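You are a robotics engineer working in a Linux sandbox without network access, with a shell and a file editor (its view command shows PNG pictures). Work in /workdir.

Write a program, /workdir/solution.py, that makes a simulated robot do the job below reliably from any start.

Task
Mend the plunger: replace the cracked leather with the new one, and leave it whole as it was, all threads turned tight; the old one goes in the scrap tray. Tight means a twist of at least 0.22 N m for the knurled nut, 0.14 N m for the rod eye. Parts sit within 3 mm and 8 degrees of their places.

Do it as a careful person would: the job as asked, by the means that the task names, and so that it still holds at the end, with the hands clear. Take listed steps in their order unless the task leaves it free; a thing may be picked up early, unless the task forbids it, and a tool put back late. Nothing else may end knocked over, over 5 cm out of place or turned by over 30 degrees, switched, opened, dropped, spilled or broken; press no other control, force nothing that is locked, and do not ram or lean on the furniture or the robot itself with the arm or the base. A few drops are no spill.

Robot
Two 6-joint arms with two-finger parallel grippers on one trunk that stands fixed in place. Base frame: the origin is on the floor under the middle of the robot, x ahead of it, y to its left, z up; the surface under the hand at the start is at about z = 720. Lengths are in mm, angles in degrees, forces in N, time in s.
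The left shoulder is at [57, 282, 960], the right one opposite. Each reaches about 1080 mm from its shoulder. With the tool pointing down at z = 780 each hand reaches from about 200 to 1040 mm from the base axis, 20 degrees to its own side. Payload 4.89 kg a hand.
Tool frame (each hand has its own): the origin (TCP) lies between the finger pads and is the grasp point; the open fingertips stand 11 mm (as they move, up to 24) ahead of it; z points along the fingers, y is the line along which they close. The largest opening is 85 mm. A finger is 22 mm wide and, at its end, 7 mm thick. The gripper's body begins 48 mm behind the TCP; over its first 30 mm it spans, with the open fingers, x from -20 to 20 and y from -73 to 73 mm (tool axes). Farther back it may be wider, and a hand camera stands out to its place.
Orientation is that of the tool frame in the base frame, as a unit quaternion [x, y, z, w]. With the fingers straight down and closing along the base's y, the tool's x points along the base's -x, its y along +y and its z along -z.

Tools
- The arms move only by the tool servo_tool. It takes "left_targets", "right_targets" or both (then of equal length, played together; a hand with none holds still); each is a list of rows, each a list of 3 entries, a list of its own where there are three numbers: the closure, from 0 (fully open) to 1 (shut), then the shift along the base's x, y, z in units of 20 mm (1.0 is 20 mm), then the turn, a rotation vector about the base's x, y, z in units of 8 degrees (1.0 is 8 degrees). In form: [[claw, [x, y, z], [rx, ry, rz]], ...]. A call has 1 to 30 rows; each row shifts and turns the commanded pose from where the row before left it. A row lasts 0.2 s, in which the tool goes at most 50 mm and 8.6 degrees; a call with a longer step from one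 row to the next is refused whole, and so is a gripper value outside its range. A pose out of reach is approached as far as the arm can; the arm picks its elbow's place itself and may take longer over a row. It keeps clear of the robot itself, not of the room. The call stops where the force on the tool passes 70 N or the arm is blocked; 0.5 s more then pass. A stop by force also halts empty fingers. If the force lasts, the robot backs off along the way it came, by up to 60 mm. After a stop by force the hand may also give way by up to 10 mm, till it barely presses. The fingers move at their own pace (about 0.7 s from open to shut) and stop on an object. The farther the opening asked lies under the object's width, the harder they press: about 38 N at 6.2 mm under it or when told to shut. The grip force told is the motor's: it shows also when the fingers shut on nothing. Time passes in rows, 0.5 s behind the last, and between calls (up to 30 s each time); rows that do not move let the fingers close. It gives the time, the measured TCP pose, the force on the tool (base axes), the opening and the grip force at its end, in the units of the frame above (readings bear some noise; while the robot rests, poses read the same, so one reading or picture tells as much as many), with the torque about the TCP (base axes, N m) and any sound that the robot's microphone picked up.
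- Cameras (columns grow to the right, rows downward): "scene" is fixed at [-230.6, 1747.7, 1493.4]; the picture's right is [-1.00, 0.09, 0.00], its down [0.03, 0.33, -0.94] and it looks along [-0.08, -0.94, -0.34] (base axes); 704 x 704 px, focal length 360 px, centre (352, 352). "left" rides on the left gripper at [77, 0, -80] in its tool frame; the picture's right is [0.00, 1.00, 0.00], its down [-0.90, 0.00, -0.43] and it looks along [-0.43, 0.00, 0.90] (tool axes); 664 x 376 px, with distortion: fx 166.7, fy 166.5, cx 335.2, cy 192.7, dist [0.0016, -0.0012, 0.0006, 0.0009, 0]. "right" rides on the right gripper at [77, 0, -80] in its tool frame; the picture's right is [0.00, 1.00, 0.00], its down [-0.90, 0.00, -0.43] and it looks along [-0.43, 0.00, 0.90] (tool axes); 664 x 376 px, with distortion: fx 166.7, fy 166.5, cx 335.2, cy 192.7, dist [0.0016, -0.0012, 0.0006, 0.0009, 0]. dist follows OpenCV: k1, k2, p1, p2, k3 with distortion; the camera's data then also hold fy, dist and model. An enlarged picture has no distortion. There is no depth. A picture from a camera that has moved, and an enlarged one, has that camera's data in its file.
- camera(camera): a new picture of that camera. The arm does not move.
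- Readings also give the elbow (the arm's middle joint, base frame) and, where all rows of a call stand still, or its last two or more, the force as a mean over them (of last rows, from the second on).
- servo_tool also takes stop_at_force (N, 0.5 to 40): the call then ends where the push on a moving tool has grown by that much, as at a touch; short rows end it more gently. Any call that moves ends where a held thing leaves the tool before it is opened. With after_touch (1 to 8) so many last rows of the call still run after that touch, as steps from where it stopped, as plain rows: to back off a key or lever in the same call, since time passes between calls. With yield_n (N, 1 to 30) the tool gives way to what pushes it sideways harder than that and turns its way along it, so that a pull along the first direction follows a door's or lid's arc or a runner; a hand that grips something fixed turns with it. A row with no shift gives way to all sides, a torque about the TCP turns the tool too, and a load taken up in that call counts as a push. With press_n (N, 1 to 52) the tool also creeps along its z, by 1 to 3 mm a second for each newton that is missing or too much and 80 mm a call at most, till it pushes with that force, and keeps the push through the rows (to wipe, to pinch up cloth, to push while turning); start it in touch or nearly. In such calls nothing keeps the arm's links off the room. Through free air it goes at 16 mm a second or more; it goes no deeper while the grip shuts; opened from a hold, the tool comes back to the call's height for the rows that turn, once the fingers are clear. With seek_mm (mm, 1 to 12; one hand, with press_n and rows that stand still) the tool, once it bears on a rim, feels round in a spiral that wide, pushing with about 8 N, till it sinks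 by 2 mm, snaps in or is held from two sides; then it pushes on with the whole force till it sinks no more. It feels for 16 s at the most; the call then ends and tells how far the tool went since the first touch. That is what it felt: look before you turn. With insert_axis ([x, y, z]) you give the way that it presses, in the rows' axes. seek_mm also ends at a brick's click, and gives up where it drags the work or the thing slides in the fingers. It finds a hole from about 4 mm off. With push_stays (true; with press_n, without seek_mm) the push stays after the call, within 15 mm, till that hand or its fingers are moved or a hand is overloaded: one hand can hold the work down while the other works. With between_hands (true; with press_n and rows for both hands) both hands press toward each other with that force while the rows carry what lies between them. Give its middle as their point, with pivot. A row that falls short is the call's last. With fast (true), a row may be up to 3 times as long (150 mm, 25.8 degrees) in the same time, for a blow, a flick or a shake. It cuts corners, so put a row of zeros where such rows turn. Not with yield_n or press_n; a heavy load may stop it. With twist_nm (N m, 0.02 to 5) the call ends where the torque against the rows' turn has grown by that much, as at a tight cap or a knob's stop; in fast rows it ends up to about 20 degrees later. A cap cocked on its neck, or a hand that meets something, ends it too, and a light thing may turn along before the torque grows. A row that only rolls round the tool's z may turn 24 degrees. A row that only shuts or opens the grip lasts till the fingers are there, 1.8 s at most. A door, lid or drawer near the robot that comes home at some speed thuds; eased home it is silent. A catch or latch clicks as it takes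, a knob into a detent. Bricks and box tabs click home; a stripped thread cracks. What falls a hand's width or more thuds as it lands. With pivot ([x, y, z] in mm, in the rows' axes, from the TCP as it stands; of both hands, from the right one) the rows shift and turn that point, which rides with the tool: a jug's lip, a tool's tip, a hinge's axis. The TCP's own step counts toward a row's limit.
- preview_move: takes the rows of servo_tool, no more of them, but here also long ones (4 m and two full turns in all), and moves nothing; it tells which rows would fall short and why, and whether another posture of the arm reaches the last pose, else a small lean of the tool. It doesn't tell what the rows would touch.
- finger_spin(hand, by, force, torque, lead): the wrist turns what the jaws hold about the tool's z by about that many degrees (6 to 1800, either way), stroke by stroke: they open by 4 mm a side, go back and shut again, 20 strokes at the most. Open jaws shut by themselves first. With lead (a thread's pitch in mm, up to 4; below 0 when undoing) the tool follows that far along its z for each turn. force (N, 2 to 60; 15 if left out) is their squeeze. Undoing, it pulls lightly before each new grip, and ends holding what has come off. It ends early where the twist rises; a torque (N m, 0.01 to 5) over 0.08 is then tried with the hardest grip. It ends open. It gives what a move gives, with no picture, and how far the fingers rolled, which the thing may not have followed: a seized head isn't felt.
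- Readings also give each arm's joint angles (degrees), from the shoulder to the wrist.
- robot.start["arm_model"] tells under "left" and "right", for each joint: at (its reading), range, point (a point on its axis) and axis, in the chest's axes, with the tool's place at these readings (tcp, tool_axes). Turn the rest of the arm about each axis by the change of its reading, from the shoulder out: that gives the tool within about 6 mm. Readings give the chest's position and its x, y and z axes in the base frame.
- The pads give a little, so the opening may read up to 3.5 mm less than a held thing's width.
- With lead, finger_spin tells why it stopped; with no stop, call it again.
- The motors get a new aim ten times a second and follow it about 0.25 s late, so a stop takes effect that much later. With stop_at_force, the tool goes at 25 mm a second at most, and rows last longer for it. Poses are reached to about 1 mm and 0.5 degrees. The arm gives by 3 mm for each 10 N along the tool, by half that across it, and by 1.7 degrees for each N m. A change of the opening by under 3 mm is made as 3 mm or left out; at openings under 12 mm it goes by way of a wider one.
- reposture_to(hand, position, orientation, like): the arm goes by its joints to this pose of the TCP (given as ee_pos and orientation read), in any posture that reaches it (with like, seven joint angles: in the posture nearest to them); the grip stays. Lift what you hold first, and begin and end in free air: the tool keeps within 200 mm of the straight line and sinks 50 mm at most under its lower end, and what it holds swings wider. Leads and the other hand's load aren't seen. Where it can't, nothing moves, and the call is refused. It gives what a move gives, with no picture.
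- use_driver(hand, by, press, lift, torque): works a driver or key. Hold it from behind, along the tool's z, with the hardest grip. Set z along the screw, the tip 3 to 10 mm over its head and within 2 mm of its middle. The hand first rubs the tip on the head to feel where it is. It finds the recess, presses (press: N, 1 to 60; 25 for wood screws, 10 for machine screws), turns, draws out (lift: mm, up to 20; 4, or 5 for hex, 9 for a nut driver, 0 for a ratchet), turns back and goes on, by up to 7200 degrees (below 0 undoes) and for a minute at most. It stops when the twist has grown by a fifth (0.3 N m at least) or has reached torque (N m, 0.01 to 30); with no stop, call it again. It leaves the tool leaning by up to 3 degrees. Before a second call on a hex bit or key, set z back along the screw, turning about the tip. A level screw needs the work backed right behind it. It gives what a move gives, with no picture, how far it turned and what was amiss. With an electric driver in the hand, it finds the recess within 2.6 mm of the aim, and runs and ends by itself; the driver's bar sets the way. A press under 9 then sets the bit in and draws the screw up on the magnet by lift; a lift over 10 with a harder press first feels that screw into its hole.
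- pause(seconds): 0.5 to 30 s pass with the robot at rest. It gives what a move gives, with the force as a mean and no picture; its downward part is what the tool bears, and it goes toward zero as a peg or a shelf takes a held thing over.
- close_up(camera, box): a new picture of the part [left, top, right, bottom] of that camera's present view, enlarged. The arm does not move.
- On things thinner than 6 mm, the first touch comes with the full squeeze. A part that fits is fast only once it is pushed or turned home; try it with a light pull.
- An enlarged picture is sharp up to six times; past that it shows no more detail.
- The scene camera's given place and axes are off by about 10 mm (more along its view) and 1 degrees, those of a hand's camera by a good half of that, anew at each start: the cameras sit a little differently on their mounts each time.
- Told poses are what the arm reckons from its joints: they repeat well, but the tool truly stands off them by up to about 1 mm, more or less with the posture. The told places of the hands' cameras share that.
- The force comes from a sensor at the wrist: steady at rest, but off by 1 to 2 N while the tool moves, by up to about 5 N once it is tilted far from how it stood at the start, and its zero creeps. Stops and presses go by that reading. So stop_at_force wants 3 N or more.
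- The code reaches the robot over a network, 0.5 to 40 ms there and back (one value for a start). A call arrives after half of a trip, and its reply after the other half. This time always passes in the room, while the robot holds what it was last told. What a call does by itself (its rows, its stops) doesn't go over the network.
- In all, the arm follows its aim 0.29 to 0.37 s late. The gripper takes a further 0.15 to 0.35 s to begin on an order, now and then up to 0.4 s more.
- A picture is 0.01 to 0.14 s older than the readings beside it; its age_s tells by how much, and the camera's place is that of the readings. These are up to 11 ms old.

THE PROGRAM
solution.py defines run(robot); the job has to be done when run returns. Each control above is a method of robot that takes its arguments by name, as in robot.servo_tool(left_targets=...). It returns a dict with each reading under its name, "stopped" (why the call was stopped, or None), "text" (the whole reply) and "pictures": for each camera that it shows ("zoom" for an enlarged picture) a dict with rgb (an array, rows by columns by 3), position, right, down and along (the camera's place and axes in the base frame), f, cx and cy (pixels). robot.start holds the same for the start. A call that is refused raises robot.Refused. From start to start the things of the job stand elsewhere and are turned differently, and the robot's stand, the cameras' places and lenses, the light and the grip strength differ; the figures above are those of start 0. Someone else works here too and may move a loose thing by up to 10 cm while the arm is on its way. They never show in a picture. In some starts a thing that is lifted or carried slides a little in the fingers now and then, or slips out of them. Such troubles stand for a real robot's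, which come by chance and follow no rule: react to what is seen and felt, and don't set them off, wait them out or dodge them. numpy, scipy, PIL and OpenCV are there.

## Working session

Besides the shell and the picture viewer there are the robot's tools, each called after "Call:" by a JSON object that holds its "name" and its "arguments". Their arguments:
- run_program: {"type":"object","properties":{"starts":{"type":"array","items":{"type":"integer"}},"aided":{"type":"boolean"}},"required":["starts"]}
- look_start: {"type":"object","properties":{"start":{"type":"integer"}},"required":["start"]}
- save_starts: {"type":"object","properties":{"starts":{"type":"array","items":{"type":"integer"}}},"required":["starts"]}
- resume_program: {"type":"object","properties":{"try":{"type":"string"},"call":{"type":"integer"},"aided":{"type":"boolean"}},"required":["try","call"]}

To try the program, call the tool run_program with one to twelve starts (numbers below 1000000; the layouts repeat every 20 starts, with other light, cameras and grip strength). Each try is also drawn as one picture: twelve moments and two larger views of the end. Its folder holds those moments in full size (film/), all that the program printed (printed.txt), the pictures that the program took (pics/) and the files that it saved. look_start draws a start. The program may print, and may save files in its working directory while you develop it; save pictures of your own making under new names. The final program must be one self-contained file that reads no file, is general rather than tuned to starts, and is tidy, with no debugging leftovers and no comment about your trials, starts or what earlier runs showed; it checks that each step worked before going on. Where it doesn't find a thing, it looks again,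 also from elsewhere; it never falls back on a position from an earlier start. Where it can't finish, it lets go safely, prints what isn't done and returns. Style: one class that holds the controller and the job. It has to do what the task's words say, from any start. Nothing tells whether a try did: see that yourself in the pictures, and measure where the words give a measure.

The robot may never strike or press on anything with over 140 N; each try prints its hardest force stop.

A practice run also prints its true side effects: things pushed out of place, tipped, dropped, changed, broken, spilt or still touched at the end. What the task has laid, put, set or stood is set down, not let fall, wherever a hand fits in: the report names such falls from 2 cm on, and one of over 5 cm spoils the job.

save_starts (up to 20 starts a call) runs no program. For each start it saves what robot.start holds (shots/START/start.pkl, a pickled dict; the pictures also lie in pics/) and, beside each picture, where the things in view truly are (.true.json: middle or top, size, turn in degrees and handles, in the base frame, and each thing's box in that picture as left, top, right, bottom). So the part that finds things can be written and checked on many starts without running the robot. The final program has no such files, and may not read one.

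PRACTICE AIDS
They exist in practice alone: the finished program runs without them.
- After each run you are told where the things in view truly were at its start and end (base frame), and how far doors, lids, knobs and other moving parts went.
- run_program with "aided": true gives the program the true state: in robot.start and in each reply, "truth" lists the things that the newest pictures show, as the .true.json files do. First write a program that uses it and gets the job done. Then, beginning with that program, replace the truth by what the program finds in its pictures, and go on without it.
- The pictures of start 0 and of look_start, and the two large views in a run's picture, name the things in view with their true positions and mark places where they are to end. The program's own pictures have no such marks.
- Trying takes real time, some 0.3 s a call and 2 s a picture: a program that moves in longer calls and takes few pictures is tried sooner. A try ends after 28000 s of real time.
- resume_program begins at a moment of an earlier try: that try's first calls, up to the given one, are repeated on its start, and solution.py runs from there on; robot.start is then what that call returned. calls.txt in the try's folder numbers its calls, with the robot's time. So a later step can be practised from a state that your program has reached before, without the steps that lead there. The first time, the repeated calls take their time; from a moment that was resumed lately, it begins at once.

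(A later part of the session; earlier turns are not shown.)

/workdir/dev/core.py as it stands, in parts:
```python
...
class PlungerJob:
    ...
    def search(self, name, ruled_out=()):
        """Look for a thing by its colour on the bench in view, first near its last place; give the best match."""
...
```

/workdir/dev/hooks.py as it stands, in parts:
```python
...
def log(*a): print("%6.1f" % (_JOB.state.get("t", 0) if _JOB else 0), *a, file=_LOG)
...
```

```bash
cd /workdir && python3 - <<'EOF'
import re,glob,numpy as np
for f in sorted(glob.glob('runs/014_*/log.txt')):
    cur=None; out=[]
    for l in open(f):
        m=re.search(r'PLAN (\w+ \w+) (\w+)',l)
        if m: cur=m[1]+m[2]
        m=re.search(r'(\S+>\S+) r .*-> (\[.*?\]) F (\[.*?\]) M (\[.*?\]) op (\S+) .*yaw (\S+)',l)
        if m and cur=='knurled nutrod' and re.search('lower>sink|start_thread>roll|screw_down>roll',m[1]):
            p,F,M=eval(m[2]),eval(m[3]),eval(m[4]); out.append('%s z%.1f b%.0f y%.0f'%(m[1][:2],p[2],p[3],float(m[6])))
    print(f[9:-8],'; '.join(out))
EOF
grep -E "unscrew>roll" runs/014_start5/log.txt | sed -E 's/ +/ /g' | cut -c1-200 | sed -n '8,15p'; ls runs/00[5-9]*/printed.txt; grep -h -i "nut" runs/00[5-9]*/printed.txt | head -20 | cut -c1-200
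```

```text
start11 
start12 lo z846.0 b0 y77; st z845.7 b-90 y-13; sc z844.9 b-149 y11; sc z843.2 b-148 y36; sc z841.6 b-149 y59; sc z839.2 b-149 y83; sc z836.9 b-149 y106; sc z835.9 b-149 y130; sc z835.3 b127 y70
start13 lo z845.5 b0 y69; st z844.9 b-90 y-21; sc z844.8 b-145 y4; sc z842.5 b-145 y27; sc z841.3 b-145 y51; sc z839.7 b-145 y78; sc z836.7 b-145 y102; sc z835.1 b-145 y127; sc z836.1 b128 y63
start14 lo z845.4 b0 y-136; st z844.7 b-90 y134; sc z844.6 b-142 y159; sc z843.3 b-142 y-177; sc z841.2 b-142 y-154; sc z839.5 b-142 y-128; sc z837.2 b-142 y-104; sc z835.9 b-142 y-81; sc z835.6 b136 y-139
start5 lo z844.9 b0 y74; st z844.4 b-90 y-16; sc z844.9 b-154 y9; sc z843.7 b-154 y34; sc z841.3 b-154 y57; sc z839.6 b-154 y81; sc z838.1 b-154 y104; sc z835.8 b-154 y129; sc z835.9 b125 y72
start6 lo z845.2 b-0 y55; st z844.7 b-90 y-34; sc z844.2 b-141 y-8; sc z842.9 b-141 y16; sc z841.2 b-141 y40; sc z838.8 b-141 y64; sc z837.5 b-141 y88; sc z835.9 b-141 y112; sc z836.1 b135 y53
start8 lo z845.2 b-0 y74; st z844.8 b-90 y-15; sc z845.0 b-150 y13; sc z842.3 b-150 y38; sc z841.9 b-150 y62; sc z839.4 b-150 y87; sc z836.7 b-150 y111; sc z835.5 b-150 y135; sc z835.1 b120 y73
start9 lo z845.3 b-0 y58; st z844.9 b-90 y-32; sc z845.5 b-153 y-7; sc z842.9 b-153 y15; sc z841.3 b-153 y40; sc z838.8 b-153 y64; sc z837.2 b-153 y89; sc z835.7 b-153 y112; sc z835.6 b122 y50
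 229.3 unscrew>roll r 14 [0.0, 0.0, 1.8, 0.0, 0.0, 317.4] -> [700.1, -119.8, 835.4, 182.2, 0.1] F [0.1, 1.8, 1.7] M [-0.09, -0.03, -0.09] op 33.2 H err [0.3, 0.2, -0.3] slant 0.2/0 yaw -133.0 
 240.4 unscrew>roll r 15 [0.0, 0.0, 1.9, 0.0, 0.0, 335.8] -> [700.3, -119.5, 837.7, 181.9, -0.1] F [-3.6, 2.0, 1.7] M [0.07, 0.07, -0.02] op 33.6 H err [-0.6, 0.4, -0.2] slant 0.5/0 yaw -161.0 
 252.0 unscrew>roll r 15 [0.0, 0.0, 1.9, 0.0, 0.0, 336.1] -> [699.9, -119.6, 838.5, 182.2, -0.5] F [-0.0, -0.6, 0.7] M [0.04, -0.03, -0.05] op 34.0 H err [0.1, 0.4, 0.5] slant 0.1/0 yaw 175.0 
 263.8 unscrew>roll r 15 [0.0, 0.0, 1.9, 0.0, 0.0, 335.8] -> [701.1, -119.8, 840.6, 182.2, 0.3] F [-1.2, 3.6, 0.6] M [0.0, 0.01, -0.02] op 34.4 H err [0.7, 0.2, 0.4] slant 0.4/0 yaw 151.0 
 275.0 unscrew>roll r 15 [0.0, 0.0, 1.9, 0.0, 0.0, 336.1] -> [700.7, -119.8, 842.9, 182.2, 0.1] F [0.2, -0.1, 2.0] M [0.12, 0.1, -0.03] op 34.0 H err [0.5, 0.2, 0.1] slant 0.1/0 yaw 127.0 
 286.8 unscrew>roll r 15 [0.0, 0.0, 1.9, 0.0, 0.0, 336.3] -> [700.6, -119.7, 845.2, 182.3, -0.0] F [-1.3, 3.3, 3.3] M [-0.05, 0.06, -0.04] op 33.6 H err [0.5, 0.3, 0.0] slant 0.3/0 yaw 105.0 
 301.0 unscrew>roll r 15 [0.0, 0.0, 1.9, 0.0, 0.0, 335.8] -> [700.5, -119.7, 846.3, 182.3, 0.2] F [-2.4, -0.5, 1.0] M [0.07, -0.02, 0.0] op 33.6 H err [0.7, 0.2, -0.0] slant 0.4/0 yaw 79.0 
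runs/005_start0/printed.txt
runs/006_start0/printed.txt
runs/007_start1/printed.txt
runs/008_start10/printed.txt
runs/008_start14/printed.txt
runs/008_start18/printed.txt
runs/008_start2/printed.txt
runs/008_start3/printed.txt
runs/008_start7/printed.txt
runs/009_start0/printed.txt
runs/009_start1/printed.txt
runs/009_start2/printed.txt
runs/009_start4/printed.txt
at nut t 202.2 [650.0, -20.1, 833.5] [0.  0.2 0.1] e [ 0.  -0.1 -0.5] [0.  0.2 0.1] F [0.8, -0.3, 0.3] M [0.03, 0.08, 0.0] op 49.9 0.0 J6 23.2 
      T knurled nut [650.0, -20.0, 816.0] yaw -86.0 tilt 0
      T knurled nut [650.0, -20.0, 816.0] yaw -82.0 tilt 0
      T knurled nut [650.0, -20.0, 816.0] yaw -78.0 tilt 0
      T knurled nut [650.0, -20.0, 816.0] yaw -74.0 tilt 0
      T knurled nut [650.0, -20.0, 820.0] yaw -74.0 tilt 0
      T knurled nut [650.0, -20.0, 816.0] yaw -5.0 tilt 0
      T knurled nut [650.0, -20.0, 816.0] yaw -5.0 tilt 0
      T knurled nut [650.0, -20.0, 816.0] yaw -5.0 tilt 0
      T knurled nut [650.0, -20.0, 816.0] yaw -5.0 tilt 0
      T knurled nut [650.0, -20.0, 816.0] yaw -5.0 tilt 0
      T knurled nut [650.0, -20.0, 816.0] yaw -5.0 tilt 0
at nut t 181.3 [700.4, -69.6, 833.0] [-1.000e-01 -4.000e-01 -1.196e+02] e [ 0.4  0.4 -0.2] [-0.4 -0.1  0.4] F [0.2, -0.3, 0.2] M [0.04, 0.04, 0.01] op 56.1 0.1 J6 137.8 
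   in hand gripped nut [-0.5  0.1 17. ] tilt 0 at [700.0, -70.0, 816.0] op 34.3 
      T knurled nut [700.0, -70.0, 817.0] yaw -176.0 tilt 0
      T knurled nut [700.0, -70.0, 819.0] yaw 94.0 tilt 0
      T knurled nut [700.0, -70.0, 820.0] yaw 4.0 tilt 0
      T knurled nut [700.0, -70.0, 822.0] yaw -86.0 tilt 0
      T knurled nut [700.0, -70.0, 823.0] yaw -176.0 tilt 0
      T knurled nut [700.0, -70.0, 825.0] yaw 94.0 tilt 0
```

```bash
cd /workdir; ls dev runs; wc -l dev/p*.py; cat dev/p1_geometry.py
```

```text
dev:
base.py
brief.py
build.py
core.py
dbg1.py
exp1.py
hooks.py
mech.py
mock.py
mont.py
p1_geometry.py
p2_vision.py
p3_job.py
shapes.py
t1.py
t10.py
t11.py
t2.py
t3.py
t4.py
t5.py
t6.py
t7.py
t8.py
t9.py
util.py
vis.py

runs:
002_start0
003_start0
004_start0
005_start0
006_start0
007_start1
008_start10
008_start14
008_start18
008_start2
008_start3
008_start7
009_start0
009_start1
009_start2
009_start4
011_start0
011_start18
011_start3
011_start7
012_start0
012_start7
013_start0
013_start18
013_start3
013_start7
014_start11
014_start12
014_start13
014_start14
014_start5
014_start6
014_start8
014_start9
  275 dev/p1_geometry.py
  219 dev/p2_vision.py
  821 dev/p3_job.py
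 1315 total
"""Mend the pump plunger: take it apart, change its leather and screw it together again.

Things are found by their colour and placed by fitting their outlines to enlarged pictures.
A hand's pose is [x, y, z, bearing, tilt]: the fingers always close along a level line, and a
tilt above zero puts the camera on top. Lengths are in mm, angles in degrees.
A step that goes wrong raises InterruptedError and is begun again with a fresh look;
RuntimeError ends the job.
"""
from itertools import chain, islice, product
from types import SimpleNamespace

import cv2
import numpy as np
from scipy.spatial import cKDTree
from scipy.spatial.transform import Rotation

AHEAD, LEFT, UP = np.eye(3)


def turn(axis, degrees):
    """Rotation matrix about a unit axis."""
    return Rotation.from_rotvec(np.multiply(axis, degrees), degrees=True).as_matrix()


def unit(v):
    return v / (np.linalg.norm(v, axis=-1, keepdims=True) + 1e-9)


def apart(a, b):
    """Distance as seen from above."""
    return np.linalg.norm(a[..., :2] - b[..., :2], axis=-1)


def heading(v):
    return np.degrees(np.arctan2(v[1], v[0]))


def slant(axes):
    """How far the z of these axes leans from the vertical."""
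    return np.degrees(np.arccos(np.clip(axes[2, 2], -1, 1)))


def squared(axes):
    """These axes stood straight up, or on their head, if they nearly are."""
    if abs(off_multiple(slant(axes), 180)) > 12:
        return axes
    return turn(UP, heading(axes[:, 0])) @ turn(AHEAD, 180 * (axes[2, 2] < 0))


def off_multiple(value, period):
    """By how much a value lies over the nearest multiple of period."""
    return (value + period / 2) % period - period / 2


def grid(*ranges):
    return np.stack(np.meshgrid(*ranges, indexing="ij"), -1).astype(float)


# ---------------------------------------------------------------- shapes

def lathe(outline, axes=np.eye(3), origin=(0, 0, 0)):
    """A turned piece, from its outline of (radius, height), listed anticlockwise from the foot."""
    outline = np.array(outline, float)
    low = outline[:, 1].min() - 1
    cells = np.round((outline - [0, low]) * 4).astype(np.int32)
    section = cv2.fillPoly(np.zeros(cells.max(0)[::-1] + 5, np.uint8), [cells], 1)
    section = cv2.erode(section, np.ones((3, 3), np.uint8)) > 0

    def ring(r, z, density):
        a = np.linspace(0, 2 * np.pi, int(density * (10 + r)), endpoint=False) + z
        return np.c_[r * np.cos(a), r * np.sin(a), np.full_like(a, z)]

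    rims = np.vstack([ring(r, z, 1.6) for r, z in outline if r > 1])
    skin = np.vstack([ring(*point, 1.0) for p, q in zip(outline, outline[1:])
                      for point in np.linspace(p, q, int(np.linalg.norm(q - p) / 4) + 1, endpoint=False)])
    flanks = np.array([[*point, (q[0] - p[0]) / (q[1] - p[1])]
                       for p, q in zip(outline, outline[1:]) if q[1] - p[1] > 3
                       for point in np.linspace(p, q, int((q[1] - p[1]) / 2) + 2)[1:-1]])

    def edges(eye):
        eye = (eye - origin) @ axes
        r, z, slope = flanks.T
        reach = (r + slope * (eye[2] - z)) / max(np.hypot(*eye[:2]), 1e-6)
        r, z, slope, reach = (np.tile(v[np.abs(reach) < 1], 2) for v in (r, z, slope, reach))
        a = np.arctan2(eye[1], eye[0]) + np.arccos(reach) * np.repeat([1, -1], len(r) // 2)
        sides = np.c_[r * np.cos(a), r * np.sin(a), z]
        along = np.c_[slope * np.cos(a), slope * np.sin(a), np.ones_like(a)]
        return np.vstack([rims, sides]) @ axes.T + origin, unit(np.vstack([np.cross(UP, rims), along])) @ axes.T

    def contains(p):
        p = (p - origin) @ axes
        column = np.minimum(np.hypot(p[..., 0], p[..., 1]) * 4 + 0.5, section.shape[1] - 1)
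        row = np.clip((p[..., 2] - low) * 4 + 0.5, 0, section.shape[0] - 1)
        return section[row.astype(int), column.astype(int)]

    return SimpleNamespace(edges=edges, contains=contains, skin=skin @ axes.T + origin)


def tube(outer, inner, low, high, **frame):
    """A ring with bevelled outer edges."""
    return lathe([(inner, low), (outer - 1, low), (outer, low + 1),
                  (outer, high - 1), (outer - 1, high), (inner, high)], **frame)


def block(length, width, outline):
    """An oblong piece on z = 0, from its outline of (inset, height), listed from the foot inward."""
    half = np.array([length / 2, width / 2])
    outline = np.array(outline, float)
    points, tangents = [], []
    for inset, z in outline:
        for k, side in ((0, -1), (0, 1), (1, -1), (1, 1)):
            run = np.arange(10 - half[k], half[k] - 9, 4.0)
            line = np.full((len(run), 3), z)
            line[:, k], line[:, 1 - k] = run, side * (half[1 - k] - inset)
            points.append(line)
            tangents.append(np.tile(np.eye(3)[k], (len(run), 1)))
    points, tangents = np.vstack(points), np.vstack(tangents)
    face = grid(*(np.linspace(-h, h, 22) for h in half - outline[-1, 0]), outline[-1:, 1]).reshape(-1, 3)

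    def contains(p):
        inset = (half - np.abs(p[..., :2])).min(-1)
        top = np.minimum(*(np.interp(inset + step, *outline.T) for step in (-0.3, 0.3)))
        return (inset > 0.3) & (p[..., 2] < top - 0.3)

    return SimpleNamespace(edges=lambda eye: (points, tangents), contains=contains, skin=np.vstack([points, face]))


def kind(pieces, colour, spread, width, seat=0.0, grip=2.0, period=0, pitch=0.0, twist=0.0, sided=False):
    """What is known of a thing, with its foot at the origin.

    colour, spread: its tone less that of the bench. width: between the fingers.
    seat: its foot's height on the stand. grip: the fingertips' height over its foot.
    period: the turn after which it looks the same (0 if round). pitch, twist: of its thread.
    sided: whether its top and foot must not be changed over.
    """
    skin = np.vstack([piece.skin for piece in pieces])
    height = skin[:, 2].max()
    return SimpleNamespace(
        pieces=pieces, skin=skin, colour=np.array(colour), spread=np.array(spread), width=width, height=height,
        size=np.linalg.norm(skin - UP * height / 2, axis=1).max(), seat=seat, grip=grip, period=period,
        pitch=pitch, twist=twist, sided=sided)


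EYE, WEIGHT, DISC, NUT, FOLLOWER = "rod eye", "valve weight", "valve disc", "knurled nut", "follower ring"
OLD, NEW, STAND, TRAY = "cracked leather", "new leather", "plunger stand", "scrap tray"
CUP = [lathe([(7.5, 0), (26, 0), (28.4, 4), (29, 20), (26, 20), (25, 6), (23.5, 4), (7.5, 4)])]
KINDS = {
    EYE: kind([tube(13, 5.5, 0, 20), tube(17, 7.5, -6, 6, axes=turn(LEFT, 90), origin=34 * UP)],
              (-0.65, -0.27, -0.2), (0.55, 0.13, 0.15),
              width=12, seat=142, grip=23, period=180, pitch=1.5, twist=0.14, sided=True),
    WEIGHT: kind([tube(16, 6.6, 0, 18)], (-1.7, -0.06, -0.29), (0.5, 0.18, 0.18), width=32, seat=115),
    DISC: kind([tube(22, 6.6, 0, 12)], (-0.65, 0.52, -0.21), (0.6, 0.2, 0.18), width=44, seat=103),
    NUT: kind([tube(17.5, 7.7, 0, 14)], (-0.25, -0.1, -0.24), (0.6, 0.11, 0.14), width=34, seat=89,
              pitch=2.0, twist=0.22),
    FOLLOWER: kind([tube(23, 7.5, 0, 30)], (-0.3, 0.03, 0.35), (0.55, 0.12, 0.17), width=46, seat=59, grip=17.5),
    OLD: kind(CUP, (-1.5, -0.08, -0.25), (0.55, 0.18, 0.18), width=58, seat=55),
    NEW: kind(CUP, (-0.45, 0.17, 0.23), (0.4, 0.09, 0.14), width=58, seat=55, sided=True),
    STAND: kind([block(110, 130, [(0, 0), (0.01, 21), (3, 24)]), lathe([(0, 24), (17, 24), (15, 46), (0, 46)]),
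                 lathe([(0, 49), (21.5, 49), (21.5, 55), (6, 55), (6, 102), (5, 103), (5, 151.5), (2.8, 154), (0, 154)])],
                (-0.45, -0.31, -0.24), (0.5, 0.13, 0.15), width=110, period=180),
    TRAY: kind([block(140, 120, [(0, 0), (0.01, 25), (3, 25), (3.01, 4)])], (0.25, -0.22, -0.33), (0.5, 0.12, 0.15),
               width=120, period=180),
}


def body(name, place, axes=np.eye(3)):
    return SimpleNamespace(name=name, kind=KINDS[name], place=np.array(place, float), axes=np.array(axes))


def surface(thing):
    return thing.kind.skin @ thing.axes.T + thing.place


def middle(thing):
    return thing.place + thing.axes[:, 2] * thing.kind.height / 2


def lowest(thing):
    return surface(thing)[:, 2].min()


def laid(name, axes, spot):
    """A body that rests with its middle over a spot."""
    thing = body(name, spot, axes)
    thing.place += spot - [*middle(thing)[:2], lowest(thing)]
    return thing


def move_rigidly(group, shift, rotation):
    """Shift some bodies as one, and turn them about the foot of the first."""
    pivot = group[0].place
    for thing in group:
        thing.place, thing.axes = pivot + shift + rotation @ (thing.place - pivot), rotation @ thing.axes


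# ---------------------------------------------------------------- arms

def frames(poses):
    """The tool's axes at these poses."""
    return Rotation.from_euler("ZY", poses[..., 3:5], degrees=True).as_matrix() * [-1, 1, -1]


def fingertip(opening):
    """How far the fingertips stand ahead of the TCP."""
    return np.sqrt(57 ** 2 - max(opening / 2 - 5, 0) ** 2) - 33


def hand_boxes(narrow, wide):
    """Boxes round one half of a hand that opens from narrow to wide: two corners, and the room wanted."""
    tip = fingertip(narrow)
    return [((-11, narrow / 2, tip - 38), (11, wide / 2 + 8, tip), 7),
            ((-14, narrow / 2, -48), (14, wide / 2 + 30, tip - 32), 12),
            ((-20, 0, -78), (20, 73, -48), 12),
            ((-40, 0, -150), (40, 42, -78), 18),
            ((40, 0, -115), (95, 25, -70), 18)]


def box_gaps(points, low, high):
    """For each set of points, the least distance to a box; below zero inside it."""
    out = np.maximum(np.float32(low) - points, points - np.float32(high))
    return (np.linalg.norm(np.maximum(out, 0), axis=-1) + np.minimum(out.max(-1), 0)).min(-1)


def box_corners(low, high):
    return grid(*zip(low, high)).reshape(-1, 3)


def make_arm(side, start):
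    """An arm's chain of joints in the base frame, and its camera's place on the tool."""
    model, picture = start["arm_model"][side], start["pictures"][side]
    chest, chest_axes = np.array(start["chest position"]), np.array(start["chest axes"])
    used = [k for k, (low, high) in enumerate(model["range"]) if high > low]
    tool = Rotation.from_quat(start[side + "_orientation"]).as_matrix()
    camera = make_view(picture, np.zeros(6))
    return SimpleNamespace(
        side=side, at=np.array(model["at"])[used], range=np.array(model["range"])[used],
        points=np.array(model["point"])[used] @ chest_axes + chest, axes=np.array(model["axis"])[used] @ chest_axes,
        tcp=np.array(model["tcp"]) @ chest_axes + chest, tool=tool, claw=0.0, mount=camera.mount, rod=None,
        lens=camera.lens, shape=camera.shape, camera_axes=tool.T @ camera.told_axes,
        camera_place=(camera.told_eye - start[side + "_ee_pos"]) @ tool, wood=None)


def bearing_of(arm, joints):
    """The bearing, with its whole turns, that the first and last joint give a hand that points down."""
    return heading(arm.tool[:, 1]) - 90 + (np.array(joints)[[0, -1]] - arm.at[[0, -1]]) @ arm.axes[[0, -1], 2]


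def postures(arm, poses):
    """For each pose: degrees left to the nearest joint's end, and points from the elbow to the hand."""
    count, goal_axes = len(poses), frames(poses)
    change = np.zeros((count, 6))
    swing = heading((poses[:, :3] - arm.points[0]).T) - heading(arm.tcp - arm.points[0])
    change[:, 0] = swing * arm.axes[0, 2]
    change[:, 5] = (poses[:, 3] - bearing_of(arm, arm.at) - swing) * arm.axes[5, 2]
    for _ in range(12):
        rotation, shift, axes, points = np.tile(np.eye(3), (count, 1, 1)), np.zeros((count, 3)), [], []
        for k in range(6):
            axes.append(rotation @ arm.axes[k])
            points.append(rotation @ arm.points[k] + shift)
            joint = turn(axes[k], change[:, k:k + 1])
            rotation, shift = joint @ rotation, np.einsum("nij,nj->ni", joint, shift - points[k]) + points[k]
        tcp, axes, points = rotation @ arm.tcp + shift, np.stack(axes, 1), np.stack(points, 1)
        twist = Rotation.from_matrix(goal_axes @ (rotation @ arm.tool).transpose(0, 2, 1)).as_rotvec()
        miss = np.c_[poses[:, :3] - tcp, 200 * twist]
        slopes = np.concatenate([np.cross(axes, tcp[:, None] - points), 200 * axes], axis=2)
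        step = np.linalg.solve(slopes @ slopes.transpose(0, 2, 1) + 30 * np.eye(6), slopes @ miss[..., None])
        change += np.clip(np.degrees(step[..., 0]), -20, 20)
    spare = np.minimum(arm.at + change - arm.range[:, 0], arm.range[:, 1] - arm.at - change)
    spare[:, 2] -= 12
    spare = np.where(np.linalg.norm(miss, axis=1) < 1, spare.min(1), -1)
    wrist = tcp + goal_axes[:, :, 2] * ((arm.points[4] - arm.tcp) @ arm.tool[:, 2])
    bends = [points[:, 2], points[:, 3], points[:, 4], wrist, points[:, 5]]
    links = [np.linspace(p, q, n, axis=1)[:, 1:] for p, q, n in zip(bends, bends[1:], (9, 4, 3, 3))]
    return spare, np.concatenate(links, axis=1)
```

```bash
cd /workdir; cat dev/p2_vision.py
```

```text
# ---------------------------------------------------------------- pictures

SLIDING = np.diag([8.0, 8, 0, 0, 0, 0.2])
ON_ROD = np.diag([0.4, 0.4, 6, 0.003, 0.003, 0.2])
LOOSE = np.diag([8.0, 8, 4, 0.15, 0.15, 0.2])
MOUNT_PLAY = (6, 6, 6, 0.012, 0.012, 0.012)


def make_view(picture, mount):
    """A picture without distortion; mount is the camera's shift and turn from where it is told to be."""
    lens = np.array([[picture["f"], 0, picture["cx"]], [0, picture.get("fy", picture["f"]), picture["cy"]], [0, 0, 1.0]])
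    rgb = picture["rgb"].astype(np.float32)
    if picture.get("dist") is not None:
        maps = cv2.initUndistortRectifyMap(lens, np.array(picture["dist"], float), None, lens, rgb.shape[1::-1], cv2.CV_32F)
        rgb = cv2.remap(rgb, *maps, cv2.INTER_LINEAR, borderMode=cv2.BORDER_REPLICATE)
    log = cv2.GaussianBlur(np.log(rgb + 12), (0, 0), 0.8)
    axes = np.column_stack([picture["right"], picture["down"], picture["along"]])
    return SimpleNamespace(
        log=log, tone=np.dstack([log.mean(2), log[..., 0] - log[..., 1], log[..., 1] - log[..., 2]]),
        hidden=np.zeros(rgb.shape[:2], np.uint8), shape=rgb.shape[:2], lens=lens, mount=mount,
        told_axes=Rotation.from_matrix(axes).as_matrix(), told_eye=np.array(picture["position"], float))


def camera_pose(view):
    return (view.told_eye + view.told_axes @ view.mount[:3],
            view.told_axes @ Rotation.from_rotvec(view.mount[3:]).as_matrix())


def project(view, points):
    eye, axes = camera_pose(view)
    seen = (points - eye) @ axes @ view.lens.T
    return np.clip(np.where(seen[..., 2:] > 1, seen[..., :2] / np.maximum(seen[..., 2:], 1), -1e4), -1e4, 1e4)


def pixels_per_mm(view, place):
    eye, axes = camera_pose(view)
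    return view.lens[0, 0] / max((place - eye) @ axes[:, 2], 20)


def sample(image, pixels):
    """The image's values at a table of pixels."""
    pixels = pixels.astype(np.float32)
    return cv2.remap(image, pixels[..., 0], pixels[..., 1], cv2.INTER_LINEAR, borderMode=cv2.BORDER_REPLICATE)


def hide(view, points):
    """Mark what lies behind the hull of these points."""
    cv2.fillConvexPoly(view.hidden, cv2.convexHull(project(view, points).astype(np.int32)), 1)


def shown(view, pixels):
    """Which pixels lie in the picture and not behind the hand."""
    inner = np.clip(pixels, 3, np.array(view.shape[::-1]) - 5)
    return np.all(inner == pixels, axis=-1) & (view.hidden[inner[..., 1].astype(int), inner[..., 0].astype(int)] == 0)


def seen_from_above(view, points):
    eye = camera_pose(view)[0]
    return eye[2] - points[..., 2] > 0.6 * apart(points, eye) + 40


def in_sight(view, points, things):
    free = shown(view, project(view, points))
    rays = unit(camera_pose(view)[0] - points)
    for thing in things:
        way = middle(thing) - points
        near = free & (np.linalg.norm(np.cross(way, rays), axis=1) < thing.kind.size)
        steps = points[near, None] + rays[near, None] * np.geomspace(0.8, 130, 36)[:, None]
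        steps = (steps - thing.place) @ thing.axes
        free[near] = ~np.any([piece.contains(steps) for piece in thing.kind.pieces], axis=(0, 2))
    return free


def visible_edges(view, group, others):
    """Points on the rims and outlines of some bodies that the view shows, and the edges' directions."""
    eye, points, tangents = camera_pose(view)[0], [], []
    for thing in group:
        for piece in thing.kind.pieces:
            rim, along = piece.edges((eye - thing.place) @ thing.axes)
            points.append(rim @ thing.axes.T + thing.place)
            tangents.append(along @ thing.axes.T)
    points, tangents = np.vstack(points), np.vstack(tangents)
    free = in_sight(view, points, [*group, *others])
    return points[free], tangents[free]


def best_shift(view, scale, pixels, normals, reach):
    """The shift in pixels, of up to reach mm, at which an outline lies best on the picture's edges."""
    shrink = min(1.0, 1.0 / scale)
    small = cv2.resize(view.log, None, fx=shrink, fy=shrink, interpolation=cv2.INTER_AREA)
    small = cv2.GaussianBlur(small, (0, 0), 0.7)
    gx, gy = (cv2.Sobel(small, cv2.CV_32F, *way, scale=1 / 8) for way in ((1, 0), (0, 1)))
    strength = (gx * gx + gy * gy).sum(2) + 0.07 ** 2
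    field = np.dstack([(gx * gx - gy * gy).sum(2), 2 * (gx * gy).sum(2)]) / strength[..., None]
    span = np.arange(-np.ceil(reach * scale * shrink), np.ceil(reach * scale * shrink) + 1)
    shifts = grid(span, span).reshape(-1, 2)
    met = sample(field, (pixels + 0.5) * shrink - 0.5 + shifts[:, None])
    doubled = np.c_[normals[:, 0] ** 2 - normals[:, 1] ** 2, 2 * normals[:, 0] * normals[:, 1]]
    return shifts[np.argmax((met * doubled).sum((1, 2)))] / shrink


def nearest_edges(view, pixels, normals, reach):
    """For each point, how far along its normal the likeliest edge lies, and how clear it is."""
    steps = np.linspace(-1.5 * reach - 2, 1.5 * reach + 2, 41)
    pitch = steps[1] - steps[0]
    line = pixels[:, None] + normals[:, None] * steps[:, None]
    aside = normals[:, None, ::-1] * [1.5, -1.5]
    profile = sum(sample(view.log, line + k * aside) for k in (-1, 0, 1)) / 3
    rise = np.linalg.norm(profile[:, 2:] - profile[:, :-2], axis=2) / (2 * pitch)
    left, mid, right = rise[:, :-2], rise[:, 1:-1], rise[:, 2:]
    offset = steps[2:-2] + pitch * 0.5 * (left - right) / np.minimum(left - 2 * mid + right, -1e-9)
    clear = np.where((mid > left) & (mid >= right), mid ** 2 / (mid ** 2 + 0.04 ** 2), 0)
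    best = np.argmax(np.sqrt(clear * mid) * np.exp(-0.5 * (steps[2:-2] / reach) ** 2), axis=1)
    rows = np.arange(len(best))
    clear = clear[rows, best]
    return np.where(clear > 0, offset[rows, best], 0), clear


def fit(views, group, freedom, reach, others=(), mount_play=np.zeros(6)):
    """Move some bodies as one till their edges lie on those of the pictures; give the share that do.

    The share is never more than that in the last picture.
    freedom: columns of (shift, turn) that they may make, each as long as is likely.
    mount_play: the same for the camera on its mount, which is then corrected in place.
    """
    basis = np.zeros((12, freedom.shape[1] + 6))
    basis[:6, :-6], basis[6:, -6:] = freedom, np.diag(mount_play)
    moved, lead = np.zeros(basis.shape[1]), group[0]
    for step, radius in enumerate((2.0, 2.0, 1.5, 1.0, 0.7, 0.5, 0.4, 0.4)):
        if step in (0, 1, 4):
            outlines = [visible_edges(view, group, others) for view in views]
            inward = np.linalg.inv(lead.axes).T
            outlines = [((points - lead.place) @ inward, along @ inward) for points, along in outlines]
        rows, misses, weights, hits = [], [], [], []
        for view, (points, along) in zip(views, outlines):
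            if len(points) < 30:
                continue
            points, scale = points @ lead.axes.T + lead.place, pixels_per_mm(view, middle(lead))
            pixels = project(view, points)
            normals = unit(project(view, points + 0.1 * along @ lead.axes.T) - pixels)[:, ::-1] * [1, -1]
            shift = best_shift(view, scale, pixels, normals, reach) if step == 0 else np.zeros(2)
            offset, clear = nearest_edges(view, pixels + shift, normals, max(radius * scale, 1.2))
            eye, axes = camera_pose(view)
            seen = (points - eye) @ axes
            slope = np.c_[normals, -(normals * seen[:, :2]).sum(1) / seen[:, 2]] * view.lens[0, 0] / seen[:, 2:]
            pull = slope @ axes.T
            rows.append(np.c_[pull, np.cross(points - lead.place, pull), -slope, np.cross(slope, seen)] / scale)
            misses.append((offset + normals @ shift) / scale)
            weights.append(clear)
            hits.append(clear * np.exp(-0.5 * (offset / max(0.4 * scale, 1.0)) ** 2))
        if not rows:
            return 0.0
        rows, misses, clear = np.vstack(rows) @ basis, np.concatenate(misses), np.concatenate(weights)
        weights = clear
        for _ in range(5):
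            change = np.linalg.solve(rows.T @ (rows * weights[:, None]) + np.eye(len(moved)),
                                     rows.T @ (misses * weights) - moved)
            weights = clear / (1 + ((misses - rows @ change) / (0.5 * radius)) ** 2)
        moved += change
        change = basis @ change
        move_rigidly(group, change[:3], Rotation.from_rotvec(change[3:6]).as_matrix())
        views[0].mount += change[6:]
    return float(min(np.concatenate(hits).mean(), hits[-1].mean()))


def likeness(tones, name):
    """How well these tones, less the bench's, suit a thing: from 0 to 1."""
    return np.exp(-0.5 * (((tones - KINDS[name].colour) / KINDS[name].spread) ** 2).sum(-1))


def colour_match(view, thing, others, wood):
    """How well the picture's colour suits a thing where it should show, be it in shade or glare."""
    points = surface(thing)
    points = points[in_sight(view, points, [thing, *others])]
    if len(points) < 20:
        return 0.0
    pixels = project(view, points)
    pixels += 0.1 * (pixels.mean(0) - pixels)
    tone = np.median(sample(view.tone, pixels[None])[0], axis=0) - wood
    tone[0] = (tone[0] + thing.kind.colour[0]) / 2
    return float(likeness(tone, thing.name))


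def wood_tone(view, bench):
    """The tone of the bench top in a picture from above."""
    pixels = project(view, bench)
    tones = sample(view.tone, pixels)[shown(view, pixels) & (np.abs(bench[..., 1]) < 400)]
    warm = (np.abs(tones[:, 1] - 0.33) < 0.2) & (np.abs(tones[:, 2] - 0.5) < 0.24)
    return np.median(tones[warm] if warm.sum() > 50 else view.tone.reshape(-1, 3), axis=0)


def bare_wood(view, wood):
    """1 where a picture shows a patch of wood, else 0. Paper in the shade has its hue, but is darker."""
    tone = cv2.blur(view.tone, (5, 5)) - wood
    like = np.all(np.abs(tone - [0, 0, 0.02]) < [0.8, 0.14, 0.19], axis=2) & (tone @ [1, 3, 1.5] > -0.42)
    return cv2.morphologyEx(like.astype(np.uint8), cv2.MORPH_OPEN, np.ones((9, 9), np.uint8))


def coloured_spots(view, name, wood, plane, odds, others):
    """Yield the likeliest places of a thing in a level grid of points, by a patch of its colour and size.

    odds: how likely each point is beforehand. others: known things, whose colour counts for little.
    """
    pitch, pixels = plane[1, 0, 0] - plane[0, 0, 0], project(view, plane)
    tones = sample(view.tone, pixels) - wood
    unlike_wood = 1 - np.exp(-0.5 * ((tones / [1.0, 0.06, 0.09]) ** 2).sum(-1))
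    like = likeness(tones, name) * unlike_wood * shown(view, pixels)
    known = SimpleNamespace(**{**vars(view), "hidden": view.hidden.copy()})
    for thing in others:
        for piece in thing.kind.pieces:
            hide(known, 1.08 * piece.skin @ thing.axes.T + thing.place)
    like *= np.where(shown(known, pixels), 1, 0.2)
    radius = min(KINDS[name].size, 60) / pitch
    score = (cv2.GaussianBlur(like, (0, 0), 0.6 * radius) - cv2.GaussianBlur(like, (0, 0), 1.8 * radius)) * odds
    while score.max() > 0.005:
        spot = plane.reshape(-1, 3)[score.argmax()]
        score[apart(plane, spot) < 2 * radius * pitch] = 0
        yield spot
```

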